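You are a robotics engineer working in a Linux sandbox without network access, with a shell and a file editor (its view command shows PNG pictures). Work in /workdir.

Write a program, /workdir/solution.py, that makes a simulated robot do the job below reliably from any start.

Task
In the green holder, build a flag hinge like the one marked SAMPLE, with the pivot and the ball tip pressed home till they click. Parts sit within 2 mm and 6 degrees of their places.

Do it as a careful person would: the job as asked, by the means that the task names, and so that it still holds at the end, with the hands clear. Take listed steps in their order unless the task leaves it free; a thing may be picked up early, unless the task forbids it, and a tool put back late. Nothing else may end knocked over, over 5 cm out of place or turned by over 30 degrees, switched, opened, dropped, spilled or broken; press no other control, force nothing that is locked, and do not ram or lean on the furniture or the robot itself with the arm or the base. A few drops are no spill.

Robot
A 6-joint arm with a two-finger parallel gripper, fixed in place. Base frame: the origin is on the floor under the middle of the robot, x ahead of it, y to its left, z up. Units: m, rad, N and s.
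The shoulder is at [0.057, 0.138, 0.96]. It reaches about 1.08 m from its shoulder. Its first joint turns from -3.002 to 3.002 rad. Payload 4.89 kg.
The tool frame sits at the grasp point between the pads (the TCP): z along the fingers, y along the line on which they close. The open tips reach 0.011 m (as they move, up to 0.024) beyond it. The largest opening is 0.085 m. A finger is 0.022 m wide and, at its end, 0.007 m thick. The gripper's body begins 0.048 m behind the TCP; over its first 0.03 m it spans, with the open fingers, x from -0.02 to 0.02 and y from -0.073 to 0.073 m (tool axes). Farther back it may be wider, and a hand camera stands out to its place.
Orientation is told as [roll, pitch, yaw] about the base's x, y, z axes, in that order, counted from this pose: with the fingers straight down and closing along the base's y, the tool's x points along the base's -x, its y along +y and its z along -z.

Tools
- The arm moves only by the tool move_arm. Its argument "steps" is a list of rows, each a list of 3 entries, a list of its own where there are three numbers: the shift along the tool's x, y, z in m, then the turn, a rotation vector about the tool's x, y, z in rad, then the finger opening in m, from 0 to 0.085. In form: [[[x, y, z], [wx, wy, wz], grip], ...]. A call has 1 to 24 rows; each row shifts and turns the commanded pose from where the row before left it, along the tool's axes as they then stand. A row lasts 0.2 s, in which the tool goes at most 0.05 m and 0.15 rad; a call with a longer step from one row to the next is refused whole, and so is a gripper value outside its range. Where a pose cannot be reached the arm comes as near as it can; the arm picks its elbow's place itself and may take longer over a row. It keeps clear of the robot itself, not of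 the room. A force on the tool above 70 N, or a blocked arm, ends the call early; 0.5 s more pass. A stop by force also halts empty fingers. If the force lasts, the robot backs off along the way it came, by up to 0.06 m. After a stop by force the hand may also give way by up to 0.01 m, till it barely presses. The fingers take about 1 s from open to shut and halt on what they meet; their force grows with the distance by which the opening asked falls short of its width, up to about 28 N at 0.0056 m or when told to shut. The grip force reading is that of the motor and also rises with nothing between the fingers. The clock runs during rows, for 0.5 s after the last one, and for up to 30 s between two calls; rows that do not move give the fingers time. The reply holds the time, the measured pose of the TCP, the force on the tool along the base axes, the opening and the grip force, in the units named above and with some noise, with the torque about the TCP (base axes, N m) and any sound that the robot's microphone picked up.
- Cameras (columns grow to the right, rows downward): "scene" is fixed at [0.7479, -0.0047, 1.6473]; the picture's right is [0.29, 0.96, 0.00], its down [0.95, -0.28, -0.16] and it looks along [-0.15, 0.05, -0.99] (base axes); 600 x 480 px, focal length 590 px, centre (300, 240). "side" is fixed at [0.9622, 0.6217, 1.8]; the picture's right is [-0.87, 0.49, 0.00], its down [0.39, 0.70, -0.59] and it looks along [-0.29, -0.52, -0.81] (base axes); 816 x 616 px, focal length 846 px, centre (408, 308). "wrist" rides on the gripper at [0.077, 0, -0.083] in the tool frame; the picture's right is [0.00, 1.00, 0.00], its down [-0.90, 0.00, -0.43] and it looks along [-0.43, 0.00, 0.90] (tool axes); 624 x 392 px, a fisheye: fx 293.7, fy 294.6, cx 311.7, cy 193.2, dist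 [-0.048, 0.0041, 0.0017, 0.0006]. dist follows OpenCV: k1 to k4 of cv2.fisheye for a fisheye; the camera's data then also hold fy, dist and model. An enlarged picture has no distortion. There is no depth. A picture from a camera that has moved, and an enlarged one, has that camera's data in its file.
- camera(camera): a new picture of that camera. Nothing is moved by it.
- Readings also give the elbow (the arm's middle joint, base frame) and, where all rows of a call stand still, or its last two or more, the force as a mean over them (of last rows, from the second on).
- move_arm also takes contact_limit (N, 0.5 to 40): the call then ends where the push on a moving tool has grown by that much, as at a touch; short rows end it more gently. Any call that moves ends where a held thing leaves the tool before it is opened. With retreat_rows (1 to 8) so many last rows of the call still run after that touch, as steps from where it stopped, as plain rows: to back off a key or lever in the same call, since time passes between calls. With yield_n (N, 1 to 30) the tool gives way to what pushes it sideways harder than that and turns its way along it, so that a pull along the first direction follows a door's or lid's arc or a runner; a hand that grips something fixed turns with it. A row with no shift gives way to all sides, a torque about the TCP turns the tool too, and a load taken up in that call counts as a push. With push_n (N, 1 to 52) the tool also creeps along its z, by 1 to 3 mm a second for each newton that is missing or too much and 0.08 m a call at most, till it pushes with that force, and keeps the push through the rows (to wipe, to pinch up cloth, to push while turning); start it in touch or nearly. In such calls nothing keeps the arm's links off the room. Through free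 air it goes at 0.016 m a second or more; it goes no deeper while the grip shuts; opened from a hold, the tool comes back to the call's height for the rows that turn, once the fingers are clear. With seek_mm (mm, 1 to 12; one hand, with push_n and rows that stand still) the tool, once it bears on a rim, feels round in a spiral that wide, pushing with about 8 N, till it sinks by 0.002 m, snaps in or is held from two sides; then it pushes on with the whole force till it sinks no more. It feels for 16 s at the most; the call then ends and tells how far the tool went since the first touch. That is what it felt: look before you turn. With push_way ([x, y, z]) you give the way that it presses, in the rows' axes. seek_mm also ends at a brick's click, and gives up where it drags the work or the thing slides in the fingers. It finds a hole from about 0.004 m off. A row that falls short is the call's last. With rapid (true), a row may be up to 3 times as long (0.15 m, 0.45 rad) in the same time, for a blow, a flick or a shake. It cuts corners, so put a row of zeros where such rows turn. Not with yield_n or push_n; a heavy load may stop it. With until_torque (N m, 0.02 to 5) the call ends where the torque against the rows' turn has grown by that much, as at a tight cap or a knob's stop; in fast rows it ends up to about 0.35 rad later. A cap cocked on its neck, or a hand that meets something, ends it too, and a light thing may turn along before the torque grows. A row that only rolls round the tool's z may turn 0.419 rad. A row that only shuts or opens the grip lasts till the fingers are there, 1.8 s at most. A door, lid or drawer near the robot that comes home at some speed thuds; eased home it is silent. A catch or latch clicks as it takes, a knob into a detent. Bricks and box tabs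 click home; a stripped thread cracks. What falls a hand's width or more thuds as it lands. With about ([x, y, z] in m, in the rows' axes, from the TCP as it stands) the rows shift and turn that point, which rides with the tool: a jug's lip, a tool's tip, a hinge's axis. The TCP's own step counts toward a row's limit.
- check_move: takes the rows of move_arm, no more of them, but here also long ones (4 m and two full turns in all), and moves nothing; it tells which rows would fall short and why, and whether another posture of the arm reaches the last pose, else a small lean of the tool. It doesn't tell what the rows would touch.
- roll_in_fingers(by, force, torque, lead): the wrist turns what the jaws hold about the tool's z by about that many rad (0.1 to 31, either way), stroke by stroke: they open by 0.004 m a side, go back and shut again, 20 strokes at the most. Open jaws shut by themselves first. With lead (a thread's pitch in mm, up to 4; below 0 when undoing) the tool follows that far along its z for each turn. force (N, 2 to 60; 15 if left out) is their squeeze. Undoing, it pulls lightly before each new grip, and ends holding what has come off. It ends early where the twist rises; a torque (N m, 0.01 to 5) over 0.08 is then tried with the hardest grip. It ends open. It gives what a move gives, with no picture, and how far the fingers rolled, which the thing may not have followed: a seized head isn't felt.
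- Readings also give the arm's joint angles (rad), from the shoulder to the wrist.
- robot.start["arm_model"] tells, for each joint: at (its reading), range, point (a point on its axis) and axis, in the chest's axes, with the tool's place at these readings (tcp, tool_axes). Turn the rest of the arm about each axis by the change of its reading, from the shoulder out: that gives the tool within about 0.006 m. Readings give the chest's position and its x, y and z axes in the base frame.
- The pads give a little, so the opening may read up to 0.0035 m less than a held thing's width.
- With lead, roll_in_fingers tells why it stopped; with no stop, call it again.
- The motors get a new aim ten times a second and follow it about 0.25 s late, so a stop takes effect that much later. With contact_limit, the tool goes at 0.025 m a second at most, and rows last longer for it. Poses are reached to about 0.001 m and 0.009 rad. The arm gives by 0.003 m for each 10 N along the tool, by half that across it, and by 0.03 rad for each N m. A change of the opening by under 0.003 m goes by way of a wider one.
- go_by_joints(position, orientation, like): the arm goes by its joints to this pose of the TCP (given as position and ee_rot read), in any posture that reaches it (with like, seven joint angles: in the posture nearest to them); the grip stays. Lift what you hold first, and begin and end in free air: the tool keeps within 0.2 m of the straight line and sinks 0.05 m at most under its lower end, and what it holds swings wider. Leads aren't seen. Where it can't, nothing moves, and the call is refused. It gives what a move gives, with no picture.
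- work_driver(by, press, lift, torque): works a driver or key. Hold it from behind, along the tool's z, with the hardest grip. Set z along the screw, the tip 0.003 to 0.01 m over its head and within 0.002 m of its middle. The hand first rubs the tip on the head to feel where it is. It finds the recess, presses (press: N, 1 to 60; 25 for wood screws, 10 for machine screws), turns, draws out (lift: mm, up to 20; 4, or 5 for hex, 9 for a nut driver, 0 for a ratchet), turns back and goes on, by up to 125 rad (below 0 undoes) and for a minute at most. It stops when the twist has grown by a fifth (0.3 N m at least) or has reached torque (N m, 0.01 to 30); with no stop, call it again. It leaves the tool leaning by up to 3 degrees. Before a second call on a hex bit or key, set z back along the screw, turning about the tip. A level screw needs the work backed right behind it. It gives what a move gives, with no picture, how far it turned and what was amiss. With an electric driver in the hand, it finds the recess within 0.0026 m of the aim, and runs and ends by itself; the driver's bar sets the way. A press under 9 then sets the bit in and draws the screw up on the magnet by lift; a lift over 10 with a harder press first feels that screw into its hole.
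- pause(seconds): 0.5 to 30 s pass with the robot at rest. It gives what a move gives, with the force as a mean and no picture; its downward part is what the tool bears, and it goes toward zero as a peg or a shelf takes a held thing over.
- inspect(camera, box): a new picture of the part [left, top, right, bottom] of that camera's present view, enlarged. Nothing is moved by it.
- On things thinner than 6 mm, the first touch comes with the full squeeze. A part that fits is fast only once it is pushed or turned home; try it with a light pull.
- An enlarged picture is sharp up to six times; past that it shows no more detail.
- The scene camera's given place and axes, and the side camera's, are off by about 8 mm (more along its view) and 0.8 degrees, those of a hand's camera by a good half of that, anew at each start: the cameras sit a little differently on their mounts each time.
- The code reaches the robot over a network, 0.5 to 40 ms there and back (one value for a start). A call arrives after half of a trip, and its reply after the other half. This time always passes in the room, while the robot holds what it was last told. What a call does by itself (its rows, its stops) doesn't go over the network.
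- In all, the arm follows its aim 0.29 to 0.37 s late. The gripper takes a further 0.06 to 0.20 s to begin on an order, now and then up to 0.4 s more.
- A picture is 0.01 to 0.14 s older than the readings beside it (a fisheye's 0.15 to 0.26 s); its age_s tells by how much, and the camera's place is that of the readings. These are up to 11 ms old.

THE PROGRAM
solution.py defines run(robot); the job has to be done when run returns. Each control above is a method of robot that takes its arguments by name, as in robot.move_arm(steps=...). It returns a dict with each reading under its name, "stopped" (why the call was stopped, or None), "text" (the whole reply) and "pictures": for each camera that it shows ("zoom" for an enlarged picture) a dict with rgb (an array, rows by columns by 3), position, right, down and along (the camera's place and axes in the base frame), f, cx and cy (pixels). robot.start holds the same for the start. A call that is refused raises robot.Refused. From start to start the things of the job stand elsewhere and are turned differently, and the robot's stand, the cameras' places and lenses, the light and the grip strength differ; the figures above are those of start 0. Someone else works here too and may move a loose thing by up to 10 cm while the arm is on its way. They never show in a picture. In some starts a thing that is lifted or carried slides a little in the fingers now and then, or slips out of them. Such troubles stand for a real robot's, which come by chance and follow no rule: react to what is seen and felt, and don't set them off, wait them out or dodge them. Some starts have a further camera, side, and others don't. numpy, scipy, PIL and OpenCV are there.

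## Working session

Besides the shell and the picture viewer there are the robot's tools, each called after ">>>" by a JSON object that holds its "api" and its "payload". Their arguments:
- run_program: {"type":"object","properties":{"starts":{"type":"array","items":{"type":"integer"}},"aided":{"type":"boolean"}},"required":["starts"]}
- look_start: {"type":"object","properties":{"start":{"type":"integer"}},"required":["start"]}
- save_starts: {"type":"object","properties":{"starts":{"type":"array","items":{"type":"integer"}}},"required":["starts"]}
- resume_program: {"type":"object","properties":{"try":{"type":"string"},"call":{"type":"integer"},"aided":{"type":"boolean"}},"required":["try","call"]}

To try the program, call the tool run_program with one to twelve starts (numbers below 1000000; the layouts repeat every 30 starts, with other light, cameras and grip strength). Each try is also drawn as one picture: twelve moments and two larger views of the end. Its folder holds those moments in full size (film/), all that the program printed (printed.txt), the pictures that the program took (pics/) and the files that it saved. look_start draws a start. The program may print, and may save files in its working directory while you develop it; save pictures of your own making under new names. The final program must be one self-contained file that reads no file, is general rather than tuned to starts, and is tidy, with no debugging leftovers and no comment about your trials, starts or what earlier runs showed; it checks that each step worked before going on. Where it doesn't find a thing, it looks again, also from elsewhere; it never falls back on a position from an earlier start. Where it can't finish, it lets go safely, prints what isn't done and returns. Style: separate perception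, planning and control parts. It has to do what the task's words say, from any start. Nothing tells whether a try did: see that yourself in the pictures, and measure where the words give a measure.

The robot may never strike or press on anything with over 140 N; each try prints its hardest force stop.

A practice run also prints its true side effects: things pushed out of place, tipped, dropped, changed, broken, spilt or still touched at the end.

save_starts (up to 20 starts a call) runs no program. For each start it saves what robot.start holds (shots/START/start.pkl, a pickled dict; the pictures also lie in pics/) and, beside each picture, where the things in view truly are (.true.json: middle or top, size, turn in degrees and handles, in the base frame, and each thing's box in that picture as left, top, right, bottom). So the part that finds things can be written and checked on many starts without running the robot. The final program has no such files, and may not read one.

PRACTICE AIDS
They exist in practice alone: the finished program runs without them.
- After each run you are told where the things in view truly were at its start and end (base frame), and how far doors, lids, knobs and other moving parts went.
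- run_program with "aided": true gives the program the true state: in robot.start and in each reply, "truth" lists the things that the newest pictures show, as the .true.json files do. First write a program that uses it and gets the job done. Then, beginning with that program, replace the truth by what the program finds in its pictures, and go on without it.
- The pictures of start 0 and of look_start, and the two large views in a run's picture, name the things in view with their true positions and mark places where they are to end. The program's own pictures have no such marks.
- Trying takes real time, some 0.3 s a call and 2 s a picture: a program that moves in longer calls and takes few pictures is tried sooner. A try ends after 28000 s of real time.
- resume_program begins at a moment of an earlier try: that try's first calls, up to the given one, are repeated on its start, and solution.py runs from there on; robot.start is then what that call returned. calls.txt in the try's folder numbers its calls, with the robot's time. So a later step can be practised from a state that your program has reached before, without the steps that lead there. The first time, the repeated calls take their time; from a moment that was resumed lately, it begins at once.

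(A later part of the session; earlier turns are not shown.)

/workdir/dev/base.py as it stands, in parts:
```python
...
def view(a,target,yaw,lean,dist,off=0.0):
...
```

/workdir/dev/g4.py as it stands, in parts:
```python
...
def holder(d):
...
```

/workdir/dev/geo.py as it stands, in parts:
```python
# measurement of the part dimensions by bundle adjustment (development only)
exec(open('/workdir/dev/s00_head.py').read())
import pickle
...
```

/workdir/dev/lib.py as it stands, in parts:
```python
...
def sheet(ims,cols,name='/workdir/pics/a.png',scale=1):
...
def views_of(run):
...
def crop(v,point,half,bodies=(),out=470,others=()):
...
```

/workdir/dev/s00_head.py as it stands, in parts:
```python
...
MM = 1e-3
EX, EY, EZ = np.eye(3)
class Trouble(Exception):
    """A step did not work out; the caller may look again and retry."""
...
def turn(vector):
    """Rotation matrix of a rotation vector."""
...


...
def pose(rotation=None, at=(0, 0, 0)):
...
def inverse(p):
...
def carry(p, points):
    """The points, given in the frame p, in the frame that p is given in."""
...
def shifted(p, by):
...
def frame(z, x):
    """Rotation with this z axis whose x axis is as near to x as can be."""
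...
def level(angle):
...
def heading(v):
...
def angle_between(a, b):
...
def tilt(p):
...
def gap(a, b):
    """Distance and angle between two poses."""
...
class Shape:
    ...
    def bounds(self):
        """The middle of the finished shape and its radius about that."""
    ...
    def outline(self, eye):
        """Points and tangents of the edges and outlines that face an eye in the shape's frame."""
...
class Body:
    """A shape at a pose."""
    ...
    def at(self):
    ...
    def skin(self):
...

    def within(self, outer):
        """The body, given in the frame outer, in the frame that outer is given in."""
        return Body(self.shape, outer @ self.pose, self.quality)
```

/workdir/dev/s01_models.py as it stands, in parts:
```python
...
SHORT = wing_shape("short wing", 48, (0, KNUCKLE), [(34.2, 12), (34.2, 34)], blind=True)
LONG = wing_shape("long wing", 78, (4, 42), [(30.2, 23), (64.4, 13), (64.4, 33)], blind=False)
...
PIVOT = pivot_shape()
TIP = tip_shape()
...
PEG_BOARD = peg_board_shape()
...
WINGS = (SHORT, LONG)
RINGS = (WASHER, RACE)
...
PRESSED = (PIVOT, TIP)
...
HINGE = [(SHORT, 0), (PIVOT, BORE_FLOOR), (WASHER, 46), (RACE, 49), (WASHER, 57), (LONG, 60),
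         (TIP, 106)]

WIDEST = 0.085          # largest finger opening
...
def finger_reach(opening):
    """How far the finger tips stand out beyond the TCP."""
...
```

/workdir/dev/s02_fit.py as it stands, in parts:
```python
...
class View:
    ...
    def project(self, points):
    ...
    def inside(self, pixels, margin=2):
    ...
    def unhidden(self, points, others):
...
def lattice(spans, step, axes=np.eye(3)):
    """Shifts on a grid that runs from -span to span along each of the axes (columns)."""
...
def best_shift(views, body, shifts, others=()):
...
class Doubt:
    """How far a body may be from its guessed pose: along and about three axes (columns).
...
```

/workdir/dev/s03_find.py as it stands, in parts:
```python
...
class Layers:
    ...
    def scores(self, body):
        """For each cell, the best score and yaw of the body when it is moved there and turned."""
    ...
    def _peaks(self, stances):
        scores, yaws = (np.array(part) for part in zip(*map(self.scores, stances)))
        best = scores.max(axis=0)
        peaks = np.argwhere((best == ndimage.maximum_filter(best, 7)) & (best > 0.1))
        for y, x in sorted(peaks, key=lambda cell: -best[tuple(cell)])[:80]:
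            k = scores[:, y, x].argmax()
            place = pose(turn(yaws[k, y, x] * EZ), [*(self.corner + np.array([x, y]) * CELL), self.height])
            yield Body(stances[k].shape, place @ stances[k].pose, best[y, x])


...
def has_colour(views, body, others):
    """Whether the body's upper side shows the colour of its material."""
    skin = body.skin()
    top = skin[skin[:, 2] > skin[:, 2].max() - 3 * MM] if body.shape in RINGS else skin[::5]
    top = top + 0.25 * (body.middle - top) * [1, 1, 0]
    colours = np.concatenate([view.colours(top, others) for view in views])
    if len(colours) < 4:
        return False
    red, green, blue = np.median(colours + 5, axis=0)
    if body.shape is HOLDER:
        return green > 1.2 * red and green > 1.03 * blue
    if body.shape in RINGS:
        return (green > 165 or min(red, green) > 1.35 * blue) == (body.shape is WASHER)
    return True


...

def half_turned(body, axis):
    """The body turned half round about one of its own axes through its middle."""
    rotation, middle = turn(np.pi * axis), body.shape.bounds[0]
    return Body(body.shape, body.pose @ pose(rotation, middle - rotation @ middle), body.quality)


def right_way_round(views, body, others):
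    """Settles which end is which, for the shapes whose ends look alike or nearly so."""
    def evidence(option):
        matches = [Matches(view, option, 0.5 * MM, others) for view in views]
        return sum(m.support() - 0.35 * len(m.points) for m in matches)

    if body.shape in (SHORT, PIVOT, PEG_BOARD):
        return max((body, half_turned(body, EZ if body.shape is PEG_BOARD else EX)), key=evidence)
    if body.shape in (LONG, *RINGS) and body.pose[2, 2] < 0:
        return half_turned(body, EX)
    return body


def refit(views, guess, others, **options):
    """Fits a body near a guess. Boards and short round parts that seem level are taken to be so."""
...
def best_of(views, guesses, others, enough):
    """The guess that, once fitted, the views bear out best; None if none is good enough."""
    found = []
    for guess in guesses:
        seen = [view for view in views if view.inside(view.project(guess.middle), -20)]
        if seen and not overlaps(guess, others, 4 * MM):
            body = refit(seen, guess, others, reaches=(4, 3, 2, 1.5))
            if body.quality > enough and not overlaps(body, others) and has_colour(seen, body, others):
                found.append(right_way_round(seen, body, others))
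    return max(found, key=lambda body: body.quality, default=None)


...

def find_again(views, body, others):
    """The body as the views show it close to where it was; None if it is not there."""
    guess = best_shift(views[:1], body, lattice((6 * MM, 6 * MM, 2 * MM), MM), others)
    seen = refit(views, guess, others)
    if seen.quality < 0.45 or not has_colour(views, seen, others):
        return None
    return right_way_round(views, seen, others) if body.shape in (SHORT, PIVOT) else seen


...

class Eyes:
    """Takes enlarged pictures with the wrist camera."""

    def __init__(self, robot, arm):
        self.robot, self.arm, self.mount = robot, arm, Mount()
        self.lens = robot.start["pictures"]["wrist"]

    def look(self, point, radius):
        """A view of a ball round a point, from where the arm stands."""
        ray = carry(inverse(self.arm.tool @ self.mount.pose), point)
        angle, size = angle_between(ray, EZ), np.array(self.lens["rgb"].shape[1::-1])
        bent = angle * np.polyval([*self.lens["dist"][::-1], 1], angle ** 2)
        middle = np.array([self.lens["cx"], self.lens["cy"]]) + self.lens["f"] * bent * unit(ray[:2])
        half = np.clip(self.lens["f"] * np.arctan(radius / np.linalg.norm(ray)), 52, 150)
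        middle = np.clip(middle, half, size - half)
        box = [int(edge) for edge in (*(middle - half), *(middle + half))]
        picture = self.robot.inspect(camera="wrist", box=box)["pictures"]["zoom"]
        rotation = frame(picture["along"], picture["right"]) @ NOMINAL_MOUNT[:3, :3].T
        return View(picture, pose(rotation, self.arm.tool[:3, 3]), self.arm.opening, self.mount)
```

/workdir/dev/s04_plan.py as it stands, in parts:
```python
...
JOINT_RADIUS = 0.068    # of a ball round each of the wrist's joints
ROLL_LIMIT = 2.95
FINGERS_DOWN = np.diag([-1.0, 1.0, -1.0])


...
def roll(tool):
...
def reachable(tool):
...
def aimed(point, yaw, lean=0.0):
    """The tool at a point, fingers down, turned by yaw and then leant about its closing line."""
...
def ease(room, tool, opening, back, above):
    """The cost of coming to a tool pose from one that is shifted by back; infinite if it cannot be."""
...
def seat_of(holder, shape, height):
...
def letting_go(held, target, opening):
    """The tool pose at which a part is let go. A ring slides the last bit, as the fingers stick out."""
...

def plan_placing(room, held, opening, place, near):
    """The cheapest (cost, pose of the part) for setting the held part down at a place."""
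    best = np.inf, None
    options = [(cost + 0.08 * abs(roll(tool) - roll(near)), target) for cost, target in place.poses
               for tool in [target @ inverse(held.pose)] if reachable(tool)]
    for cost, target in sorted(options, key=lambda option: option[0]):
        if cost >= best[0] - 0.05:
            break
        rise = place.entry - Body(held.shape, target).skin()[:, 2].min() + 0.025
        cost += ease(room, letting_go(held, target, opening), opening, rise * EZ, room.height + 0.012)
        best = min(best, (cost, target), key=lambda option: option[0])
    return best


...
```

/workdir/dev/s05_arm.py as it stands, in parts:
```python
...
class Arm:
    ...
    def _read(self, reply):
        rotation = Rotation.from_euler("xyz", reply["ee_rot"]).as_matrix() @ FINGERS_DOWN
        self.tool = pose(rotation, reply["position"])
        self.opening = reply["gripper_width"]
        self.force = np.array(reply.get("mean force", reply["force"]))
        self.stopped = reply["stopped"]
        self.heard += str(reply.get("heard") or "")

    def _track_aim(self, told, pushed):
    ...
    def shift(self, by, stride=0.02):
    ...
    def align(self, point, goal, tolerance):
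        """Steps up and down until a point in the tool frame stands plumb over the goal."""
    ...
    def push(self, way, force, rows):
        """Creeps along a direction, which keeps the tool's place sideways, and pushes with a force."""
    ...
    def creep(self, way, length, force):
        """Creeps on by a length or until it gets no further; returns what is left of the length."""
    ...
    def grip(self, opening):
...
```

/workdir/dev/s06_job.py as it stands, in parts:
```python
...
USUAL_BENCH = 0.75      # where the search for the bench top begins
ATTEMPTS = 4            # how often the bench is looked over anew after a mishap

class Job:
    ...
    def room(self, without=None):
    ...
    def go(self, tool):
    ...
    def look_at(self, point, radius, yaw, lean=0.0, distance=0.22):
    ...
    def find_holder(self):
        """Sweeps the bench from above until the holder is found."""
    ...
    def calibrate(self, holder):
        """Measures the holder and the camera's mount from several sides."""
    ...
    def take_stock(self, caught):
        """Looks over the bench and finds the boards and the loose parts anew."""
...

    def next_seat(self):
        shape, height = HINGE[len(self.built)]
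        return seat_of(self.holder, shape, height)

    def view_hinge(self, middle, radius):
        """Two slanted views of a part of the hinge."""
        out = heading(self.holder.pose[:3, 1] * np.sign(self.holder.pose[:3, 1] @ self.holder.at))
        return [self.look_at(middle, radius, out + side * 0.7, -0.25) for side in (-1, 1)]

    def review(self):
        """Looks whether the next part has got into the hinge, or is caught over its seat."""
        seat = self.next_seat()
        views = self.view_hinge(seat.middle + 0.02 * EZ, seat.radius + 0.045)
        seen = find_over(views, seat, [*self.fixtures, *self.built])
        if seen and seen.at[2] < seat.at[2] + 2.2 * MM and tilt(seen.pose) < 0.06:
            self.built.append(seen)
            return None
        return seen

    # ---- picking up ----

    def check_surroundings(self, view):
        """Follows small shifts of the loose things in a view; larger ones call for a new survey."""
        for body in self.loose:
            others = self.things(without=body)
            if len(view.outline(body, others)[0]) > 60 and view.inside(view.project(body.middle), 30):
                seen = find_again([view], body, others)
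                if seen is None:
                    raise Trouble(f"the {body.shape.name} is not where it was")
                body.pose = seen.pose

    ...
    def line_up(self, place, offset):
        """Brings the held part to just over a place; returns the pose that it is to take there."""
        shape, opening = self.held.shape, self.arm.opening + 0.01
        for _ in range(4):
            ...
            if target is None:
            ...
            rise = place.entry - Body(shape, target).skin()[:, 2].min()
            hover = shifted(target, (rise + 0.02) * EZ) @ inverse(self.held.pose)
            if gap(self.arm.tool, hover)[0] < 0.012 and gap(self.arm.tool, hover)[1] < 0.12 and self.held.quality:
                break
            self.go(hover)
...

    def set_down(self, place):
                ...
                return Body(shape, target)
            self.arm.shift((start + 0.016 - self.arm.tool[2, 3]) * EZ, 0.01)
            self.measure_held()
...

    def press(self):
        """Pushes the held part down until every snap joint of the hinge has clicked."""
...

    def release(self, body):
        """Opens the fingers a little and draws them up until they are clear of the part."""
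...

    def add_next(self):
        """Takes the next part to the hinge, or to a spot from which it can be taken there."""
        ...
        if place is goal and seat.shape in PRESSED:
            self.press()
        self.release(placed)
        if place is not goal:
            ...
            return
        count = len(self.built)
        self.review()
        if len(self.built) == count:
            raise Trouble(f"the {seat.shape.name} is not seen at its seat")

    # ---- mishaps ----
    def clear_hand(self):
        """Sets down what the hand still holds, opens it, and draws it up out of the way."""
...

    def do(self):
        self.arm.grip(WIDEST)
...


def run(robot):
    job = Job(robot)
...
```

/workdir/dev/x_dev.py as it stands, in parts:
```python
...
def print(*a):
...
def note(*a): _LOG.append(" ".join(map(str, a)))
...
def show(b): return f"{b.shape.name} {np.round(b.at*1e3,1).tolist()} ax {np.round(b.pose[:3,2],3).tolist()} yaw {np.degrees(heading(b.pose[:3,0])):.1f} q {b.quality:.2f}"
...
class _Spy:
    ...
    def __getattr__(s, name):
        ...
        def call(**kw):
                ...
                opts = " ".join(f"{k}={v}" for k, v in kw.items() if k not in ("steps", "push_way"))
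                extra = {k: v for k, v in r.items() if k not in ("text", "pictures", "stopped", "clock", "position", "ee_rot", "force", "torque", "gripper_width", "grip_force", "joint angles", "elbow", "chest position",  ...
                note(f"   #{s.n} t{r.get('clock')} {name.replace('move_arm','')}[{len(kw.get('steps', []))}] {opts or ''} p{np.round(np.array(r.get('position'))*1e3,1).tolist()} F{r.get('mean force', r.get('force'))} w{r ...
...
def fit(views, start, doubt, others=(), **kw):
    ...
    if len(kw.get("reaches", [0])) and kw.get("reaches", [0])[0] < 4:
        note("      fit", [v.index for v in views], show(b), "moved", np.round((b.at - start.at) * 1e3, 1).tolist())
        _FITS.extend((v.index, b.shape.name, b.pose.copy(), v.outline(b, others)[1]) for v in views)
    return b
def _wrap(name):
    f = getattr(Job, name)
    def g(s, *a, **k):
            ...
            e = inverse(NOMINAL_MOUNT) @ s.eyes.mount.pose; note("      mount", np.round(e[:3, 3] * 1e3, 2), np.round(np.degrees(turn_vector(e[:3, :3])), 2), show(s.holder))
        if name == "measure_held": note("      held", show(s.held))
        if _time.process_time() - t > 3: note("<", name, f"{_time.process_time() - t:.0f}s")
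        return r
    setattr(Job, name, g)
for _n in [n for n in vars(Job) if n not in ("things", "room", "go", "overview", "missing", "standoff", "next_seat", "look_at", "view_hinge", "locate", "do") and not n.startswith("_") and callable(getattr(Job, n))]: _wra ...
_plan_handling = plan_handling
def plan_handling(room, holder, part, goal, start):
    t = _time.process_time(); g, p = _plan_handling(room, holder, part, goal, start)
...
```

View /workdir/pics/a.png

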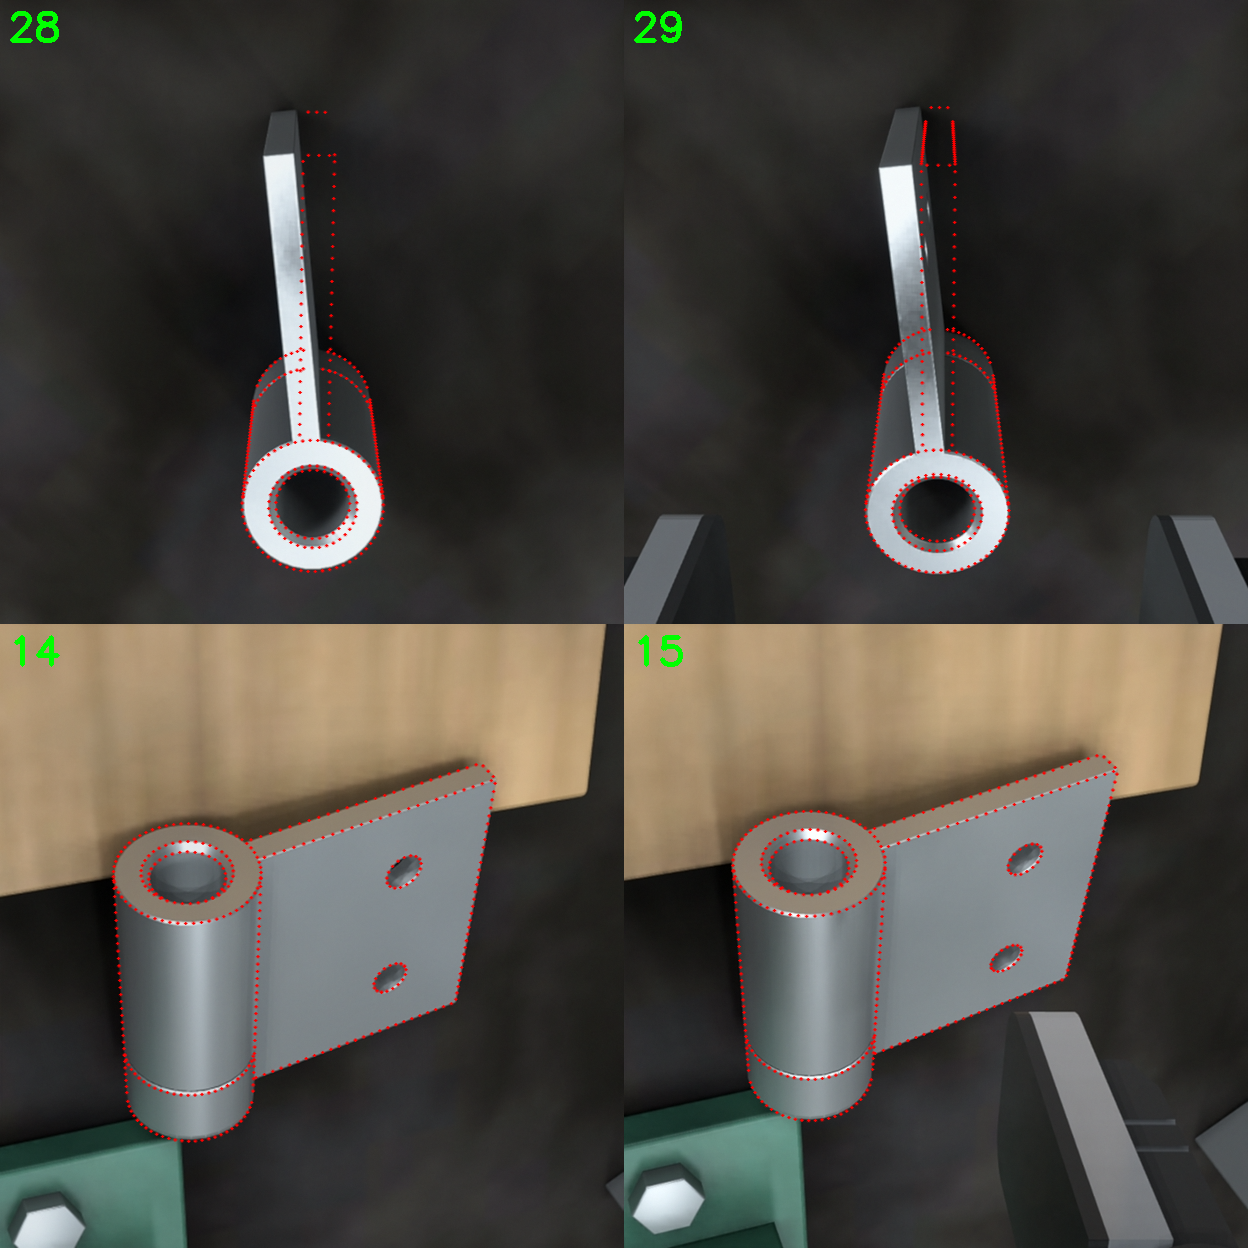

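```bash
cd /workdir; python - <<'EOF'
p='/workdir/dev/s00_head.py'; s=open(p).read()
s=s.replace('''    def within(self, outer):''','''    def turned(self, vector, about):
        """The body turned by a rotation vector about a point, both given in its own frame."""
        rotation = turn(vector)
        return Body(self.shape, self.pose @ pose(rotation, about - rotation @ about), self.quality)

    def within(self, outer):''')
open(p,'w').write(s)

p='/workdir/dev/s01_models.py'; s=open(p).read()
s=s.replace("(TIP, 106)]","(TIP, 107)]")
open(p,'w').write(s)

p='/workdir/dev/s03_find.py'; s=open(p).read()
a=s.index("def half_turned("); b=s.index("def right_way_round(")
s=s[:a]+s[b:]
s=s.replace('''    if body.shape in (SHORT, PIVOT, PEG_BOARD):
        return max((body, half_turned(body, EZ if body.shape is PEG_BOARD else EX)), key=evidence)
    if body.shape in (LONG, *RINGS) and body.pose[2, 2] < 0:
        return half_turned(body, EX)
    return body
''','''    other = body.turned(np.pi * (EZ if body.shape is PEG_BOARD else EX), body.shape.bounds[0])
    if body.shape in (SHORT, PIVOT, PEG_BOARD):
        return max((body, other), key=evidence)
    return other if body.shape in (LONG, *RINGS) and body.pose[2, 2] < 0 else body
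''')
a=s.index("def find_again("); b=s.index("class Eyes:")
s=s[:a]+'''SMALL_TURNS = (0, -0.08, 0.08, -0.16, 0.16, -0.25, 0.25, -0.36, 0.36)


def twists(body):
    """A wing turned a little either way about its knuckle; any other body as it is."""
    return [body.turned(angle * EZ, np.zeros(3)) for angle in SMALL_TURNS] if body.shape in WINGS else [body]


def likeliest(views, guesses, shifts, others, count=3):
    """The guesses that match the edges best once each is shifted to where it does."""
    slid = [best_shift(views, guess, shifts, others) for guess in guesses]
    return sorted(slid, key=lambda body: -body.quality)[:count]


def best(bodies):
    return max(bodies, key=lambda body: body.quality, default=None)


def find_again(views, body, others):
    """The body as the views show it close to where it was; None if it is not there."""
    guesses = likeliest(views[:1], twists(body), lattice((6 * MM, 6 * MM, 2 * MM), MM), others)
    seen = best(refit(views, guess, others) for guess in guesses)
    if seen.quality < 0.45 or not has_colour(views, seen, others):
        return None
    return right_way_round(views, seen, others) if body.shape in (SHORT, PIVOT) else seen


def find_held(view, held):
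    """A part between the pads, in the tool frame, which may have slid or swung since last seen."""
    axes, expected = view.tool[:3, :3], held.within(view.tool)
    pads = carry(inverse(held.pose), (finger_reach(view.opening) - 6 * MM) * EZ)
    doubt = Doubt((0.8 * MM, 0.5 * MM, 4 * MM), (0.03, 0.05, 0.05), axes, pads)
    guesses = likeliest([view], twists(expected), lattice((2 * MM, MM, 8 * MM), MM, axes), (), 2)
    seen = best(fit([view], guess, doubt, guess=Body(held.shape, pose(guess.pose[:3, :3], expected.at)))
                for guess in guesses)
    if seen.quality < 0.72:
        swung = [twist for angle in (*SMALL_TURNS, -0.5, 0.5, -0.7, 0.7)
                 for twist in twists(expected.turned(angle * held.pose[1, :3], pads))[:5]]
        guesses = likeliest([view], swung, lattice((0.024, 0, 0.024), 1.2 * MM, axes), (), 5)
        far = best(fit([view], guess, Doubt((3 * MM, 0.5 * MM, 3 * MM), 0.07, axes, pads)) for guess in guesses)
        seen = far if far.quality > seen.quality + 0.08 else seen
    return seen.within(inverse(view.tool)) if seen.quality > 0.45 else None


def find_over(views, seat, others):
    """A part at its seat in the hinge or caught anywhere above it; None if it is not there."""
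    doubt = Doubt((1.5 * MM, 1.5 * MM, 3 * MM), (0.02, 0.02, 0.1))
    guesses = likeliest(views, twists(seat), lattice((MM, MM, 0.04), MM) + 0.032 * EZ, others)
    seen = best(fit(views, guess, doubt, others) for guess in guesses)
    if seen.quality < 0.65:
        tilted = [seat.turned(angle * axis, np.zeros(3)) for angle in SMALL_TURNS[1:] for axis in (EX, EY)]
        guesses = likeliest(views, tilted, lattice((6 * MM, 6 * MM, 0.03), 1.5 * MM) + 0.03 * EZ, others, 5)
        far = best(fit(views, guess, Doubt(3 * MM, 0.1), others) for guess in guesses)
        seen = far if far.quality > seen.quality + 0.12 else seen
    there = seen.quality > 0.55 and seen.at[2] > seat.at[2] - 2 * MM and has_colour(views, seen, others)
    return seen if there else None


def is_seated(part, seat):
    """Whether a part is at its seat; a pressed part may still stand a little proud of it."""
    off = part.at - seat.at
    turned = part.shape in WINGS and angle_between(part.pose[:3, 0], seat.pose[:3, 0]) > 0.07
    return (np.hypot(*off[:2]) < 2 * MM and off[2] < (8 if part.shape in PRESSED else 3) * MM
            and tilt(part.pose) < 0.1 and not turned)


'''+s[b:]
s=s.replace("return max(found, key=lambda body: body.quality, default=None)","return best(found)")
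s=s.replace('''        picture = self.robot.inspect(camera="wrist", box=box)["pictures"]["zoom"]
''','''        reply = self.robot.inspect(camera="wrist", box=box)
        self.arm.listen(reply)
        picture = reply["pictures"]["zoom"]
''')
s=s.replace('''        best = scores.max(axis=0)
        peaks = np.argwhere((best == ndimage.maximum_filter(best, 7)) & (best > 0.1))
        for y, x in sorted(peaks, key=lambda cell: -best[tuple(cell)])[:80]:''','''        top = scores.max(axis=0)
        peaks = np.argwhere((top == ndimage.maximum_filter(top, 7)) & (top > 0.1))
        for y, x in sorted(peaks, key=lambda cell: -top[tuple(cell)])[:80]:''').replace("place @ stances[k].pose, best[y, x])","place @ stances[k].pose, top[y, x])")
open(p,'w').write(s)

p='/workdir/dev/s04_plan.py'; s=open(p).read()
a=s.index("def plan_placing("); b=s.index("def plan_handling(")
s=s[:a]+'''def cheapest(options, more_cost, enough):
    """The (cost, item) with the lowest sum of its given cost and a further, dearly computed one.

    The search ends early when enough items have proved possible.
    """
    found = [(np.inf, None)]
    for cost, item in sorted(options, key=lambda option: option[0]):
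        if cost >= found[0][0] or len(found) > enough:
            break
        cost += more_cost(item)
        if np.isfinite(cost):
            found = sorted([*found, (cost, item)], key=lambda option: option[0])
    return found[0]


def plan_placing(room, held, opening, place, near):
    """The cheapest (cost, pose of the part) for setting the held part down at a place."""
    def lowering(target):
        rise = place.entry - Body(held.shape, target).skin()[:, 2].min() + HOVER
        return ease(room, letting_go(held, target, opening), opening, rise * EZ, room.height + 0.012)

    options = [(cost + 0.08 * abs(roll(tool) - roll(near)), target) for cost, target in place.poses
               for tool in [target @ inverse(held.pose)] if reachable(tool)]
    return cheapest(options, lowering, 5)


def plan_grasp(room, part, grasps, place, start):
    """The cheapest grasp with which the part can be both picked up and set down at a place."""
    def handling(grasp):
        tool = part.pose @ grasp.tool
        cost = ease(room, tool, grasp.opening, -0.06 * tool[:3, 2], part.skin()[:, 2].min() + MM)
        if np.isfinite(cost):
            cost += plan_placing(room, Body(part.shape, inverse(grasp.tool)), grasp.opening, place, tool)[0]
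        return cost

    options = [(grasp.cost + 0.08 * abs(roll(tool) - roll(start)), grasp) for grasp in grasps
               for tool in [part.pose @ grasp.tool] if reachable(tool) and reachable(shifted(tool, 0.05 * EZ))]
    return cheapest(options, handling, 12)[1]


'''+s[b:]
s=s.replace("ROLL_LIMIT = 2.95\n","ROLL_LIMIT = 2.95\nHOVER = 0.032           # how far over its place a carried part is looked at\n")
open(p,'w').write(s)

p='/workdir/dev/s05_arm.py'; s=open(p).read()
s=s.replace('''        self.heard += str(reply.get("heard") or "")
''','''        self.listen(reply)

    def listen(self, reply):
        self.heard += str(reply.get("heard") or "")
''')
open(p,'w').write(s)

p='/workdir/dev/s06_job.py'; s=open(p).read()
a=s.index("    def next_seat(self):"); b=s.index("    # ---- picking up ----")
s=s[:a]+'''    def next_seat(self):
        shape, height = HINGE[len(self.built)]
        return seat_of(self.holder, shape, height)

    def view_hinge(self, seat):
        """Two slanted views of a seat in the hinge and of the room above it."""
        out = heading(self.holder.pose[:3, 1] * np.sign(self.holder.pose[:3, 1] @ self.holder.at))
        sides = sorted((-0.7, 0.7), key=lambda side: -side * np.sign(self.arm.tool[:3, 1] @ level(out + np.pi)))
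        return [self.look_at(seat.middle + 0.02 * EZ, seat.radius + 0.04, out + side, -0.25) for side in sides]

    def review(self, felt):
        """Looks whether the next part is in the hinge; returns it if it is caught over its seat.

        A part that has clicked in is in. One that was felt to go in is unless it is seen not to be.
        """
        seat = self.next_seat()
        seen = find_over(self.view_hinge(seat), seat, [*self.fixtures, *self.built])
        clicked = seat.shape in PRESSED and self.arm.clicks > self.joints()
        if clicked or (is_seated(seen, seat) if seen else felt):
            self.built.append(seat)
            return None
        return seen

    def joints(self):
        """How many snap joints the hinge has so far."""
        return sum(body.shape in PRESSED for body in self.built)

'''+s[b:]
s=s.replace('''            if len(view.outline(body, others)[0]) > 60 and view.inside(view.project(body.middle), 30):
''','''            skin = body.skin()
            if np.mean(view.inside(view.project(skin)) & view.unhidden(skin, ())) > 0.7:
''')
s=s.replace("hover = shifted(target, (rise + 0.02) * EZ)","hover = shifted(target, (rise + HOVER) * EZ)")
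s=s.replace("self.arm.shift((start + 0.016 - self.arm.tool[2, 3]) * EZ, 0.01)","self.arm.shift((start + HOVER - 0.004 - self.arm.tool[2, 3]) * EZ, 0.01)")
a=s.index("    def press(self):"); b=s.index("    def release(")
s=s[:a]+'''    def press(self, clicks, forces):
        """Pushes down, ever harder, until so many clicks are heard or the fingers slide on."""
        start = self.arm.tool[2, 3]
        for force in forces:
            self.arm.push(-EZ, force, 6)
            if self.arm.clicks >= clicks or self.arm.tool[2, 3] < start - 9 * MM:
                break
        self.arm.push(-EZ, 2, 4)

    def press_home(self):
        """Presses on top of the hinge with the shut fingers."""
        top = self.holder.at + (max(body.skin()[:, 2].max() for body in self.built) - self.holder.at[2]) * EZ
        tips = finger_reach(0) * EZ
        self.arm.order = 0
        self.go(aimed(top + 0.025 * EZ + tips, heading(top)))
        self.arm.align(tips, top + 0.015 * EZ, 0.6 * MM)
        if self.arm.creep(-EZ, self.arm.tool[2, 3] - tips[2] - top[2] + 4 * MM, 5) > MM:
            self.press(self.joints(), (10, 15, 20, 26, 32))
        self.arm.rise(0.03)
        self.arm.grip(0.03)

'''+s[b:]
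s=s.replace("            self.press()\n","            self.press(self.joints() + 1, (8, 12, 15))\n")
s=s.replace('''        count = len(self.built)
        self.review()
        if len(self.built) == count:
            raise Trouble(f"the {seat.shape.name} is not seen at its seat")
''','''        caught = self.review(felt=True)
        self.loose += [caught] if caught else []
''')
a=s.index("    def do(self):"); b=s.index("def run(robot):")
s=s[:a]+'''    def recover(self):
        """Frees the hand after a mishap and finds out where everything is now."""
        self.clear_hand()
        caught = self.review(felt=False) if len(self.built) < len(HINGE) else None
        self.take_stock([caught] if caught else [])

    def build(self):
        for _ in range(4 * len(HINGE)):
            if self.arm.clicks < self.joints():
                self.press_home()
            if len(self.built) == len(HINGE):
                return
            self.add_next()
        raise Trouble("the parts do not stay in their places")

    def do(self):
        self.arm.grip(WIDEST)
        self.calibrate(self.find_holder())
        for attempt in range(ATTEMPTS):
            try:
                self.recover() if attempt else self.take_stock([])
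                self.build()
                return
            except Trouble as trouble:
                print(f"Looking again, as {trouble}.")


'''+s[b:]
s=s.replace("ATTEMPTS = 4  ","ATTEMPTS = 8  ")
open(p,'w').write(s)
p='/workdir/dev/x_dev.py'; s=open(p).read()
s=s.replace('"locate", "do")','"locate", "joints", "build", "do")')
s=s.replace('''        note("      fit", [v.index for v in views], show(b), "moved", np.round((b.at - start.at) * 1e3, 1).tolist())
        _FITS.extend((v.index, b.shape.name, b.pose.copy(), v.outline(b, others)[1]) for v in views)
    return b
''','''        _LAST.append(b)
    return b
_LAST = []
def _finder(name):
    f = globals()[name]
    def g(views, body, *a):
        _LAST.clear(); r = f(views, body, *a); vs = views if isinstance(views, list) else [views]
        b = max(_LAST, key=lambda x: x.quality) if r is None else r.within(vs[0].tool) if name == "find_held" else r
        ref = body.within(vs[0].tool) if name == "find_held" else body
        note("      " + name, [v.index for v in vs], "NONE" if r is None else "", show(b), "moved", np.round((b.at - ref.at) * 1e3, 1).tolist(), f"{np.degrees(gap(b.pose, ref.pose)[1]):.0f}deg")
        _FITS.extend((v.index, b.shape.name, b.pose.copy(), v.outline(b, a[0] if a else ())[1]) for v in vs)
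        return r
    globals()[name] = g
for _n in ("find_again", "find_held", "find_over"): _finder(_n)
''')
s=s.replace('''        if name == "measure_held": note("      held", show(s.held))\n''','')
s=s.replace('''"truth", "joints allow''','''"truth", "stops so far", "joints allow''')
open(p,'w').write(s)
EOF
cat > dev/sum.sh <<'EOF'
#!/bin/bash
# usage: sum.sh RUNPREFIX  -> troubles and doubtful fits of each start
for d in /workdir/runs/$1_start*; do echo "== ${d##*/}: $(grep -c '^   #' $d/log.txt) calls, $(grep -o "heard': '[a-z, ]*" $d/log.txt | cut -c10- | tr '\n' ' ')"
grep -E "^!!|^Trace|plan bench|^> press_home|^> swing|NONE| q 0\.[0-5].*moved|moved.*[^0-9]([5-9]|[1-9][0-9])\.[0-9][],]" $d/log.txt | sed -E 's/ ax \[[^]]*\]//; s/^ +//' | cut -c1-140; done
EOF
chmod +x dev/sum.sh; cat > dev/t11.py <<'EOF'
exec(open('/workdir/dev/lib.py').read())
V,F=views_of('014_start2'); t=time.time()
r=find_held(V[16],Body(SHORT,inverse(V[16].tool)@F[16,'short wing'])); b=r.within(V[16].tool); print(show(b),time.time()-t); ims=[crop(V[16],b.middle,.05,[b])]
V,F=views_of('014_start21')
for i in (30,31):
    t=time.time(); r=find_held(V[i],Body(SHORT,inverse(V[30].tool)@F[30,'short wing'])); b=r.within(V[i].tool); print(show(b),time.time()-t); ims.append(crop(V[i],b.middle,.05,[b]))
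t=time.time(); print(show(find_again([V[28],V[29]],Body(SHORT,F[29,'short wing']),[])),time.time()-t)
sheet(ims,3)
EOF
cd dev; ./mk.sh x_dev.py; python t11.py
```

```text
short wing [735.86 233.76 749.05] axis [0.005 0.004 1.   ] yaw -148.3 q 0.83 2.7404401302337646
short wing [861.31  84.43 792.43] axis [-0.     0.003  1.   ] yaw -84.4 q 0.82 0.2228717803955078
short wing [860.75  77.9  794.11] axis [-0.015  0.302  0.953] yaw -79.5 q 0.87 2.4984052181243896
short wing [733.75 141.06 748.64] axis [-0.002 -0.002  1.   ] yaw -129.7 q 0.88 0.5880875587463379
```

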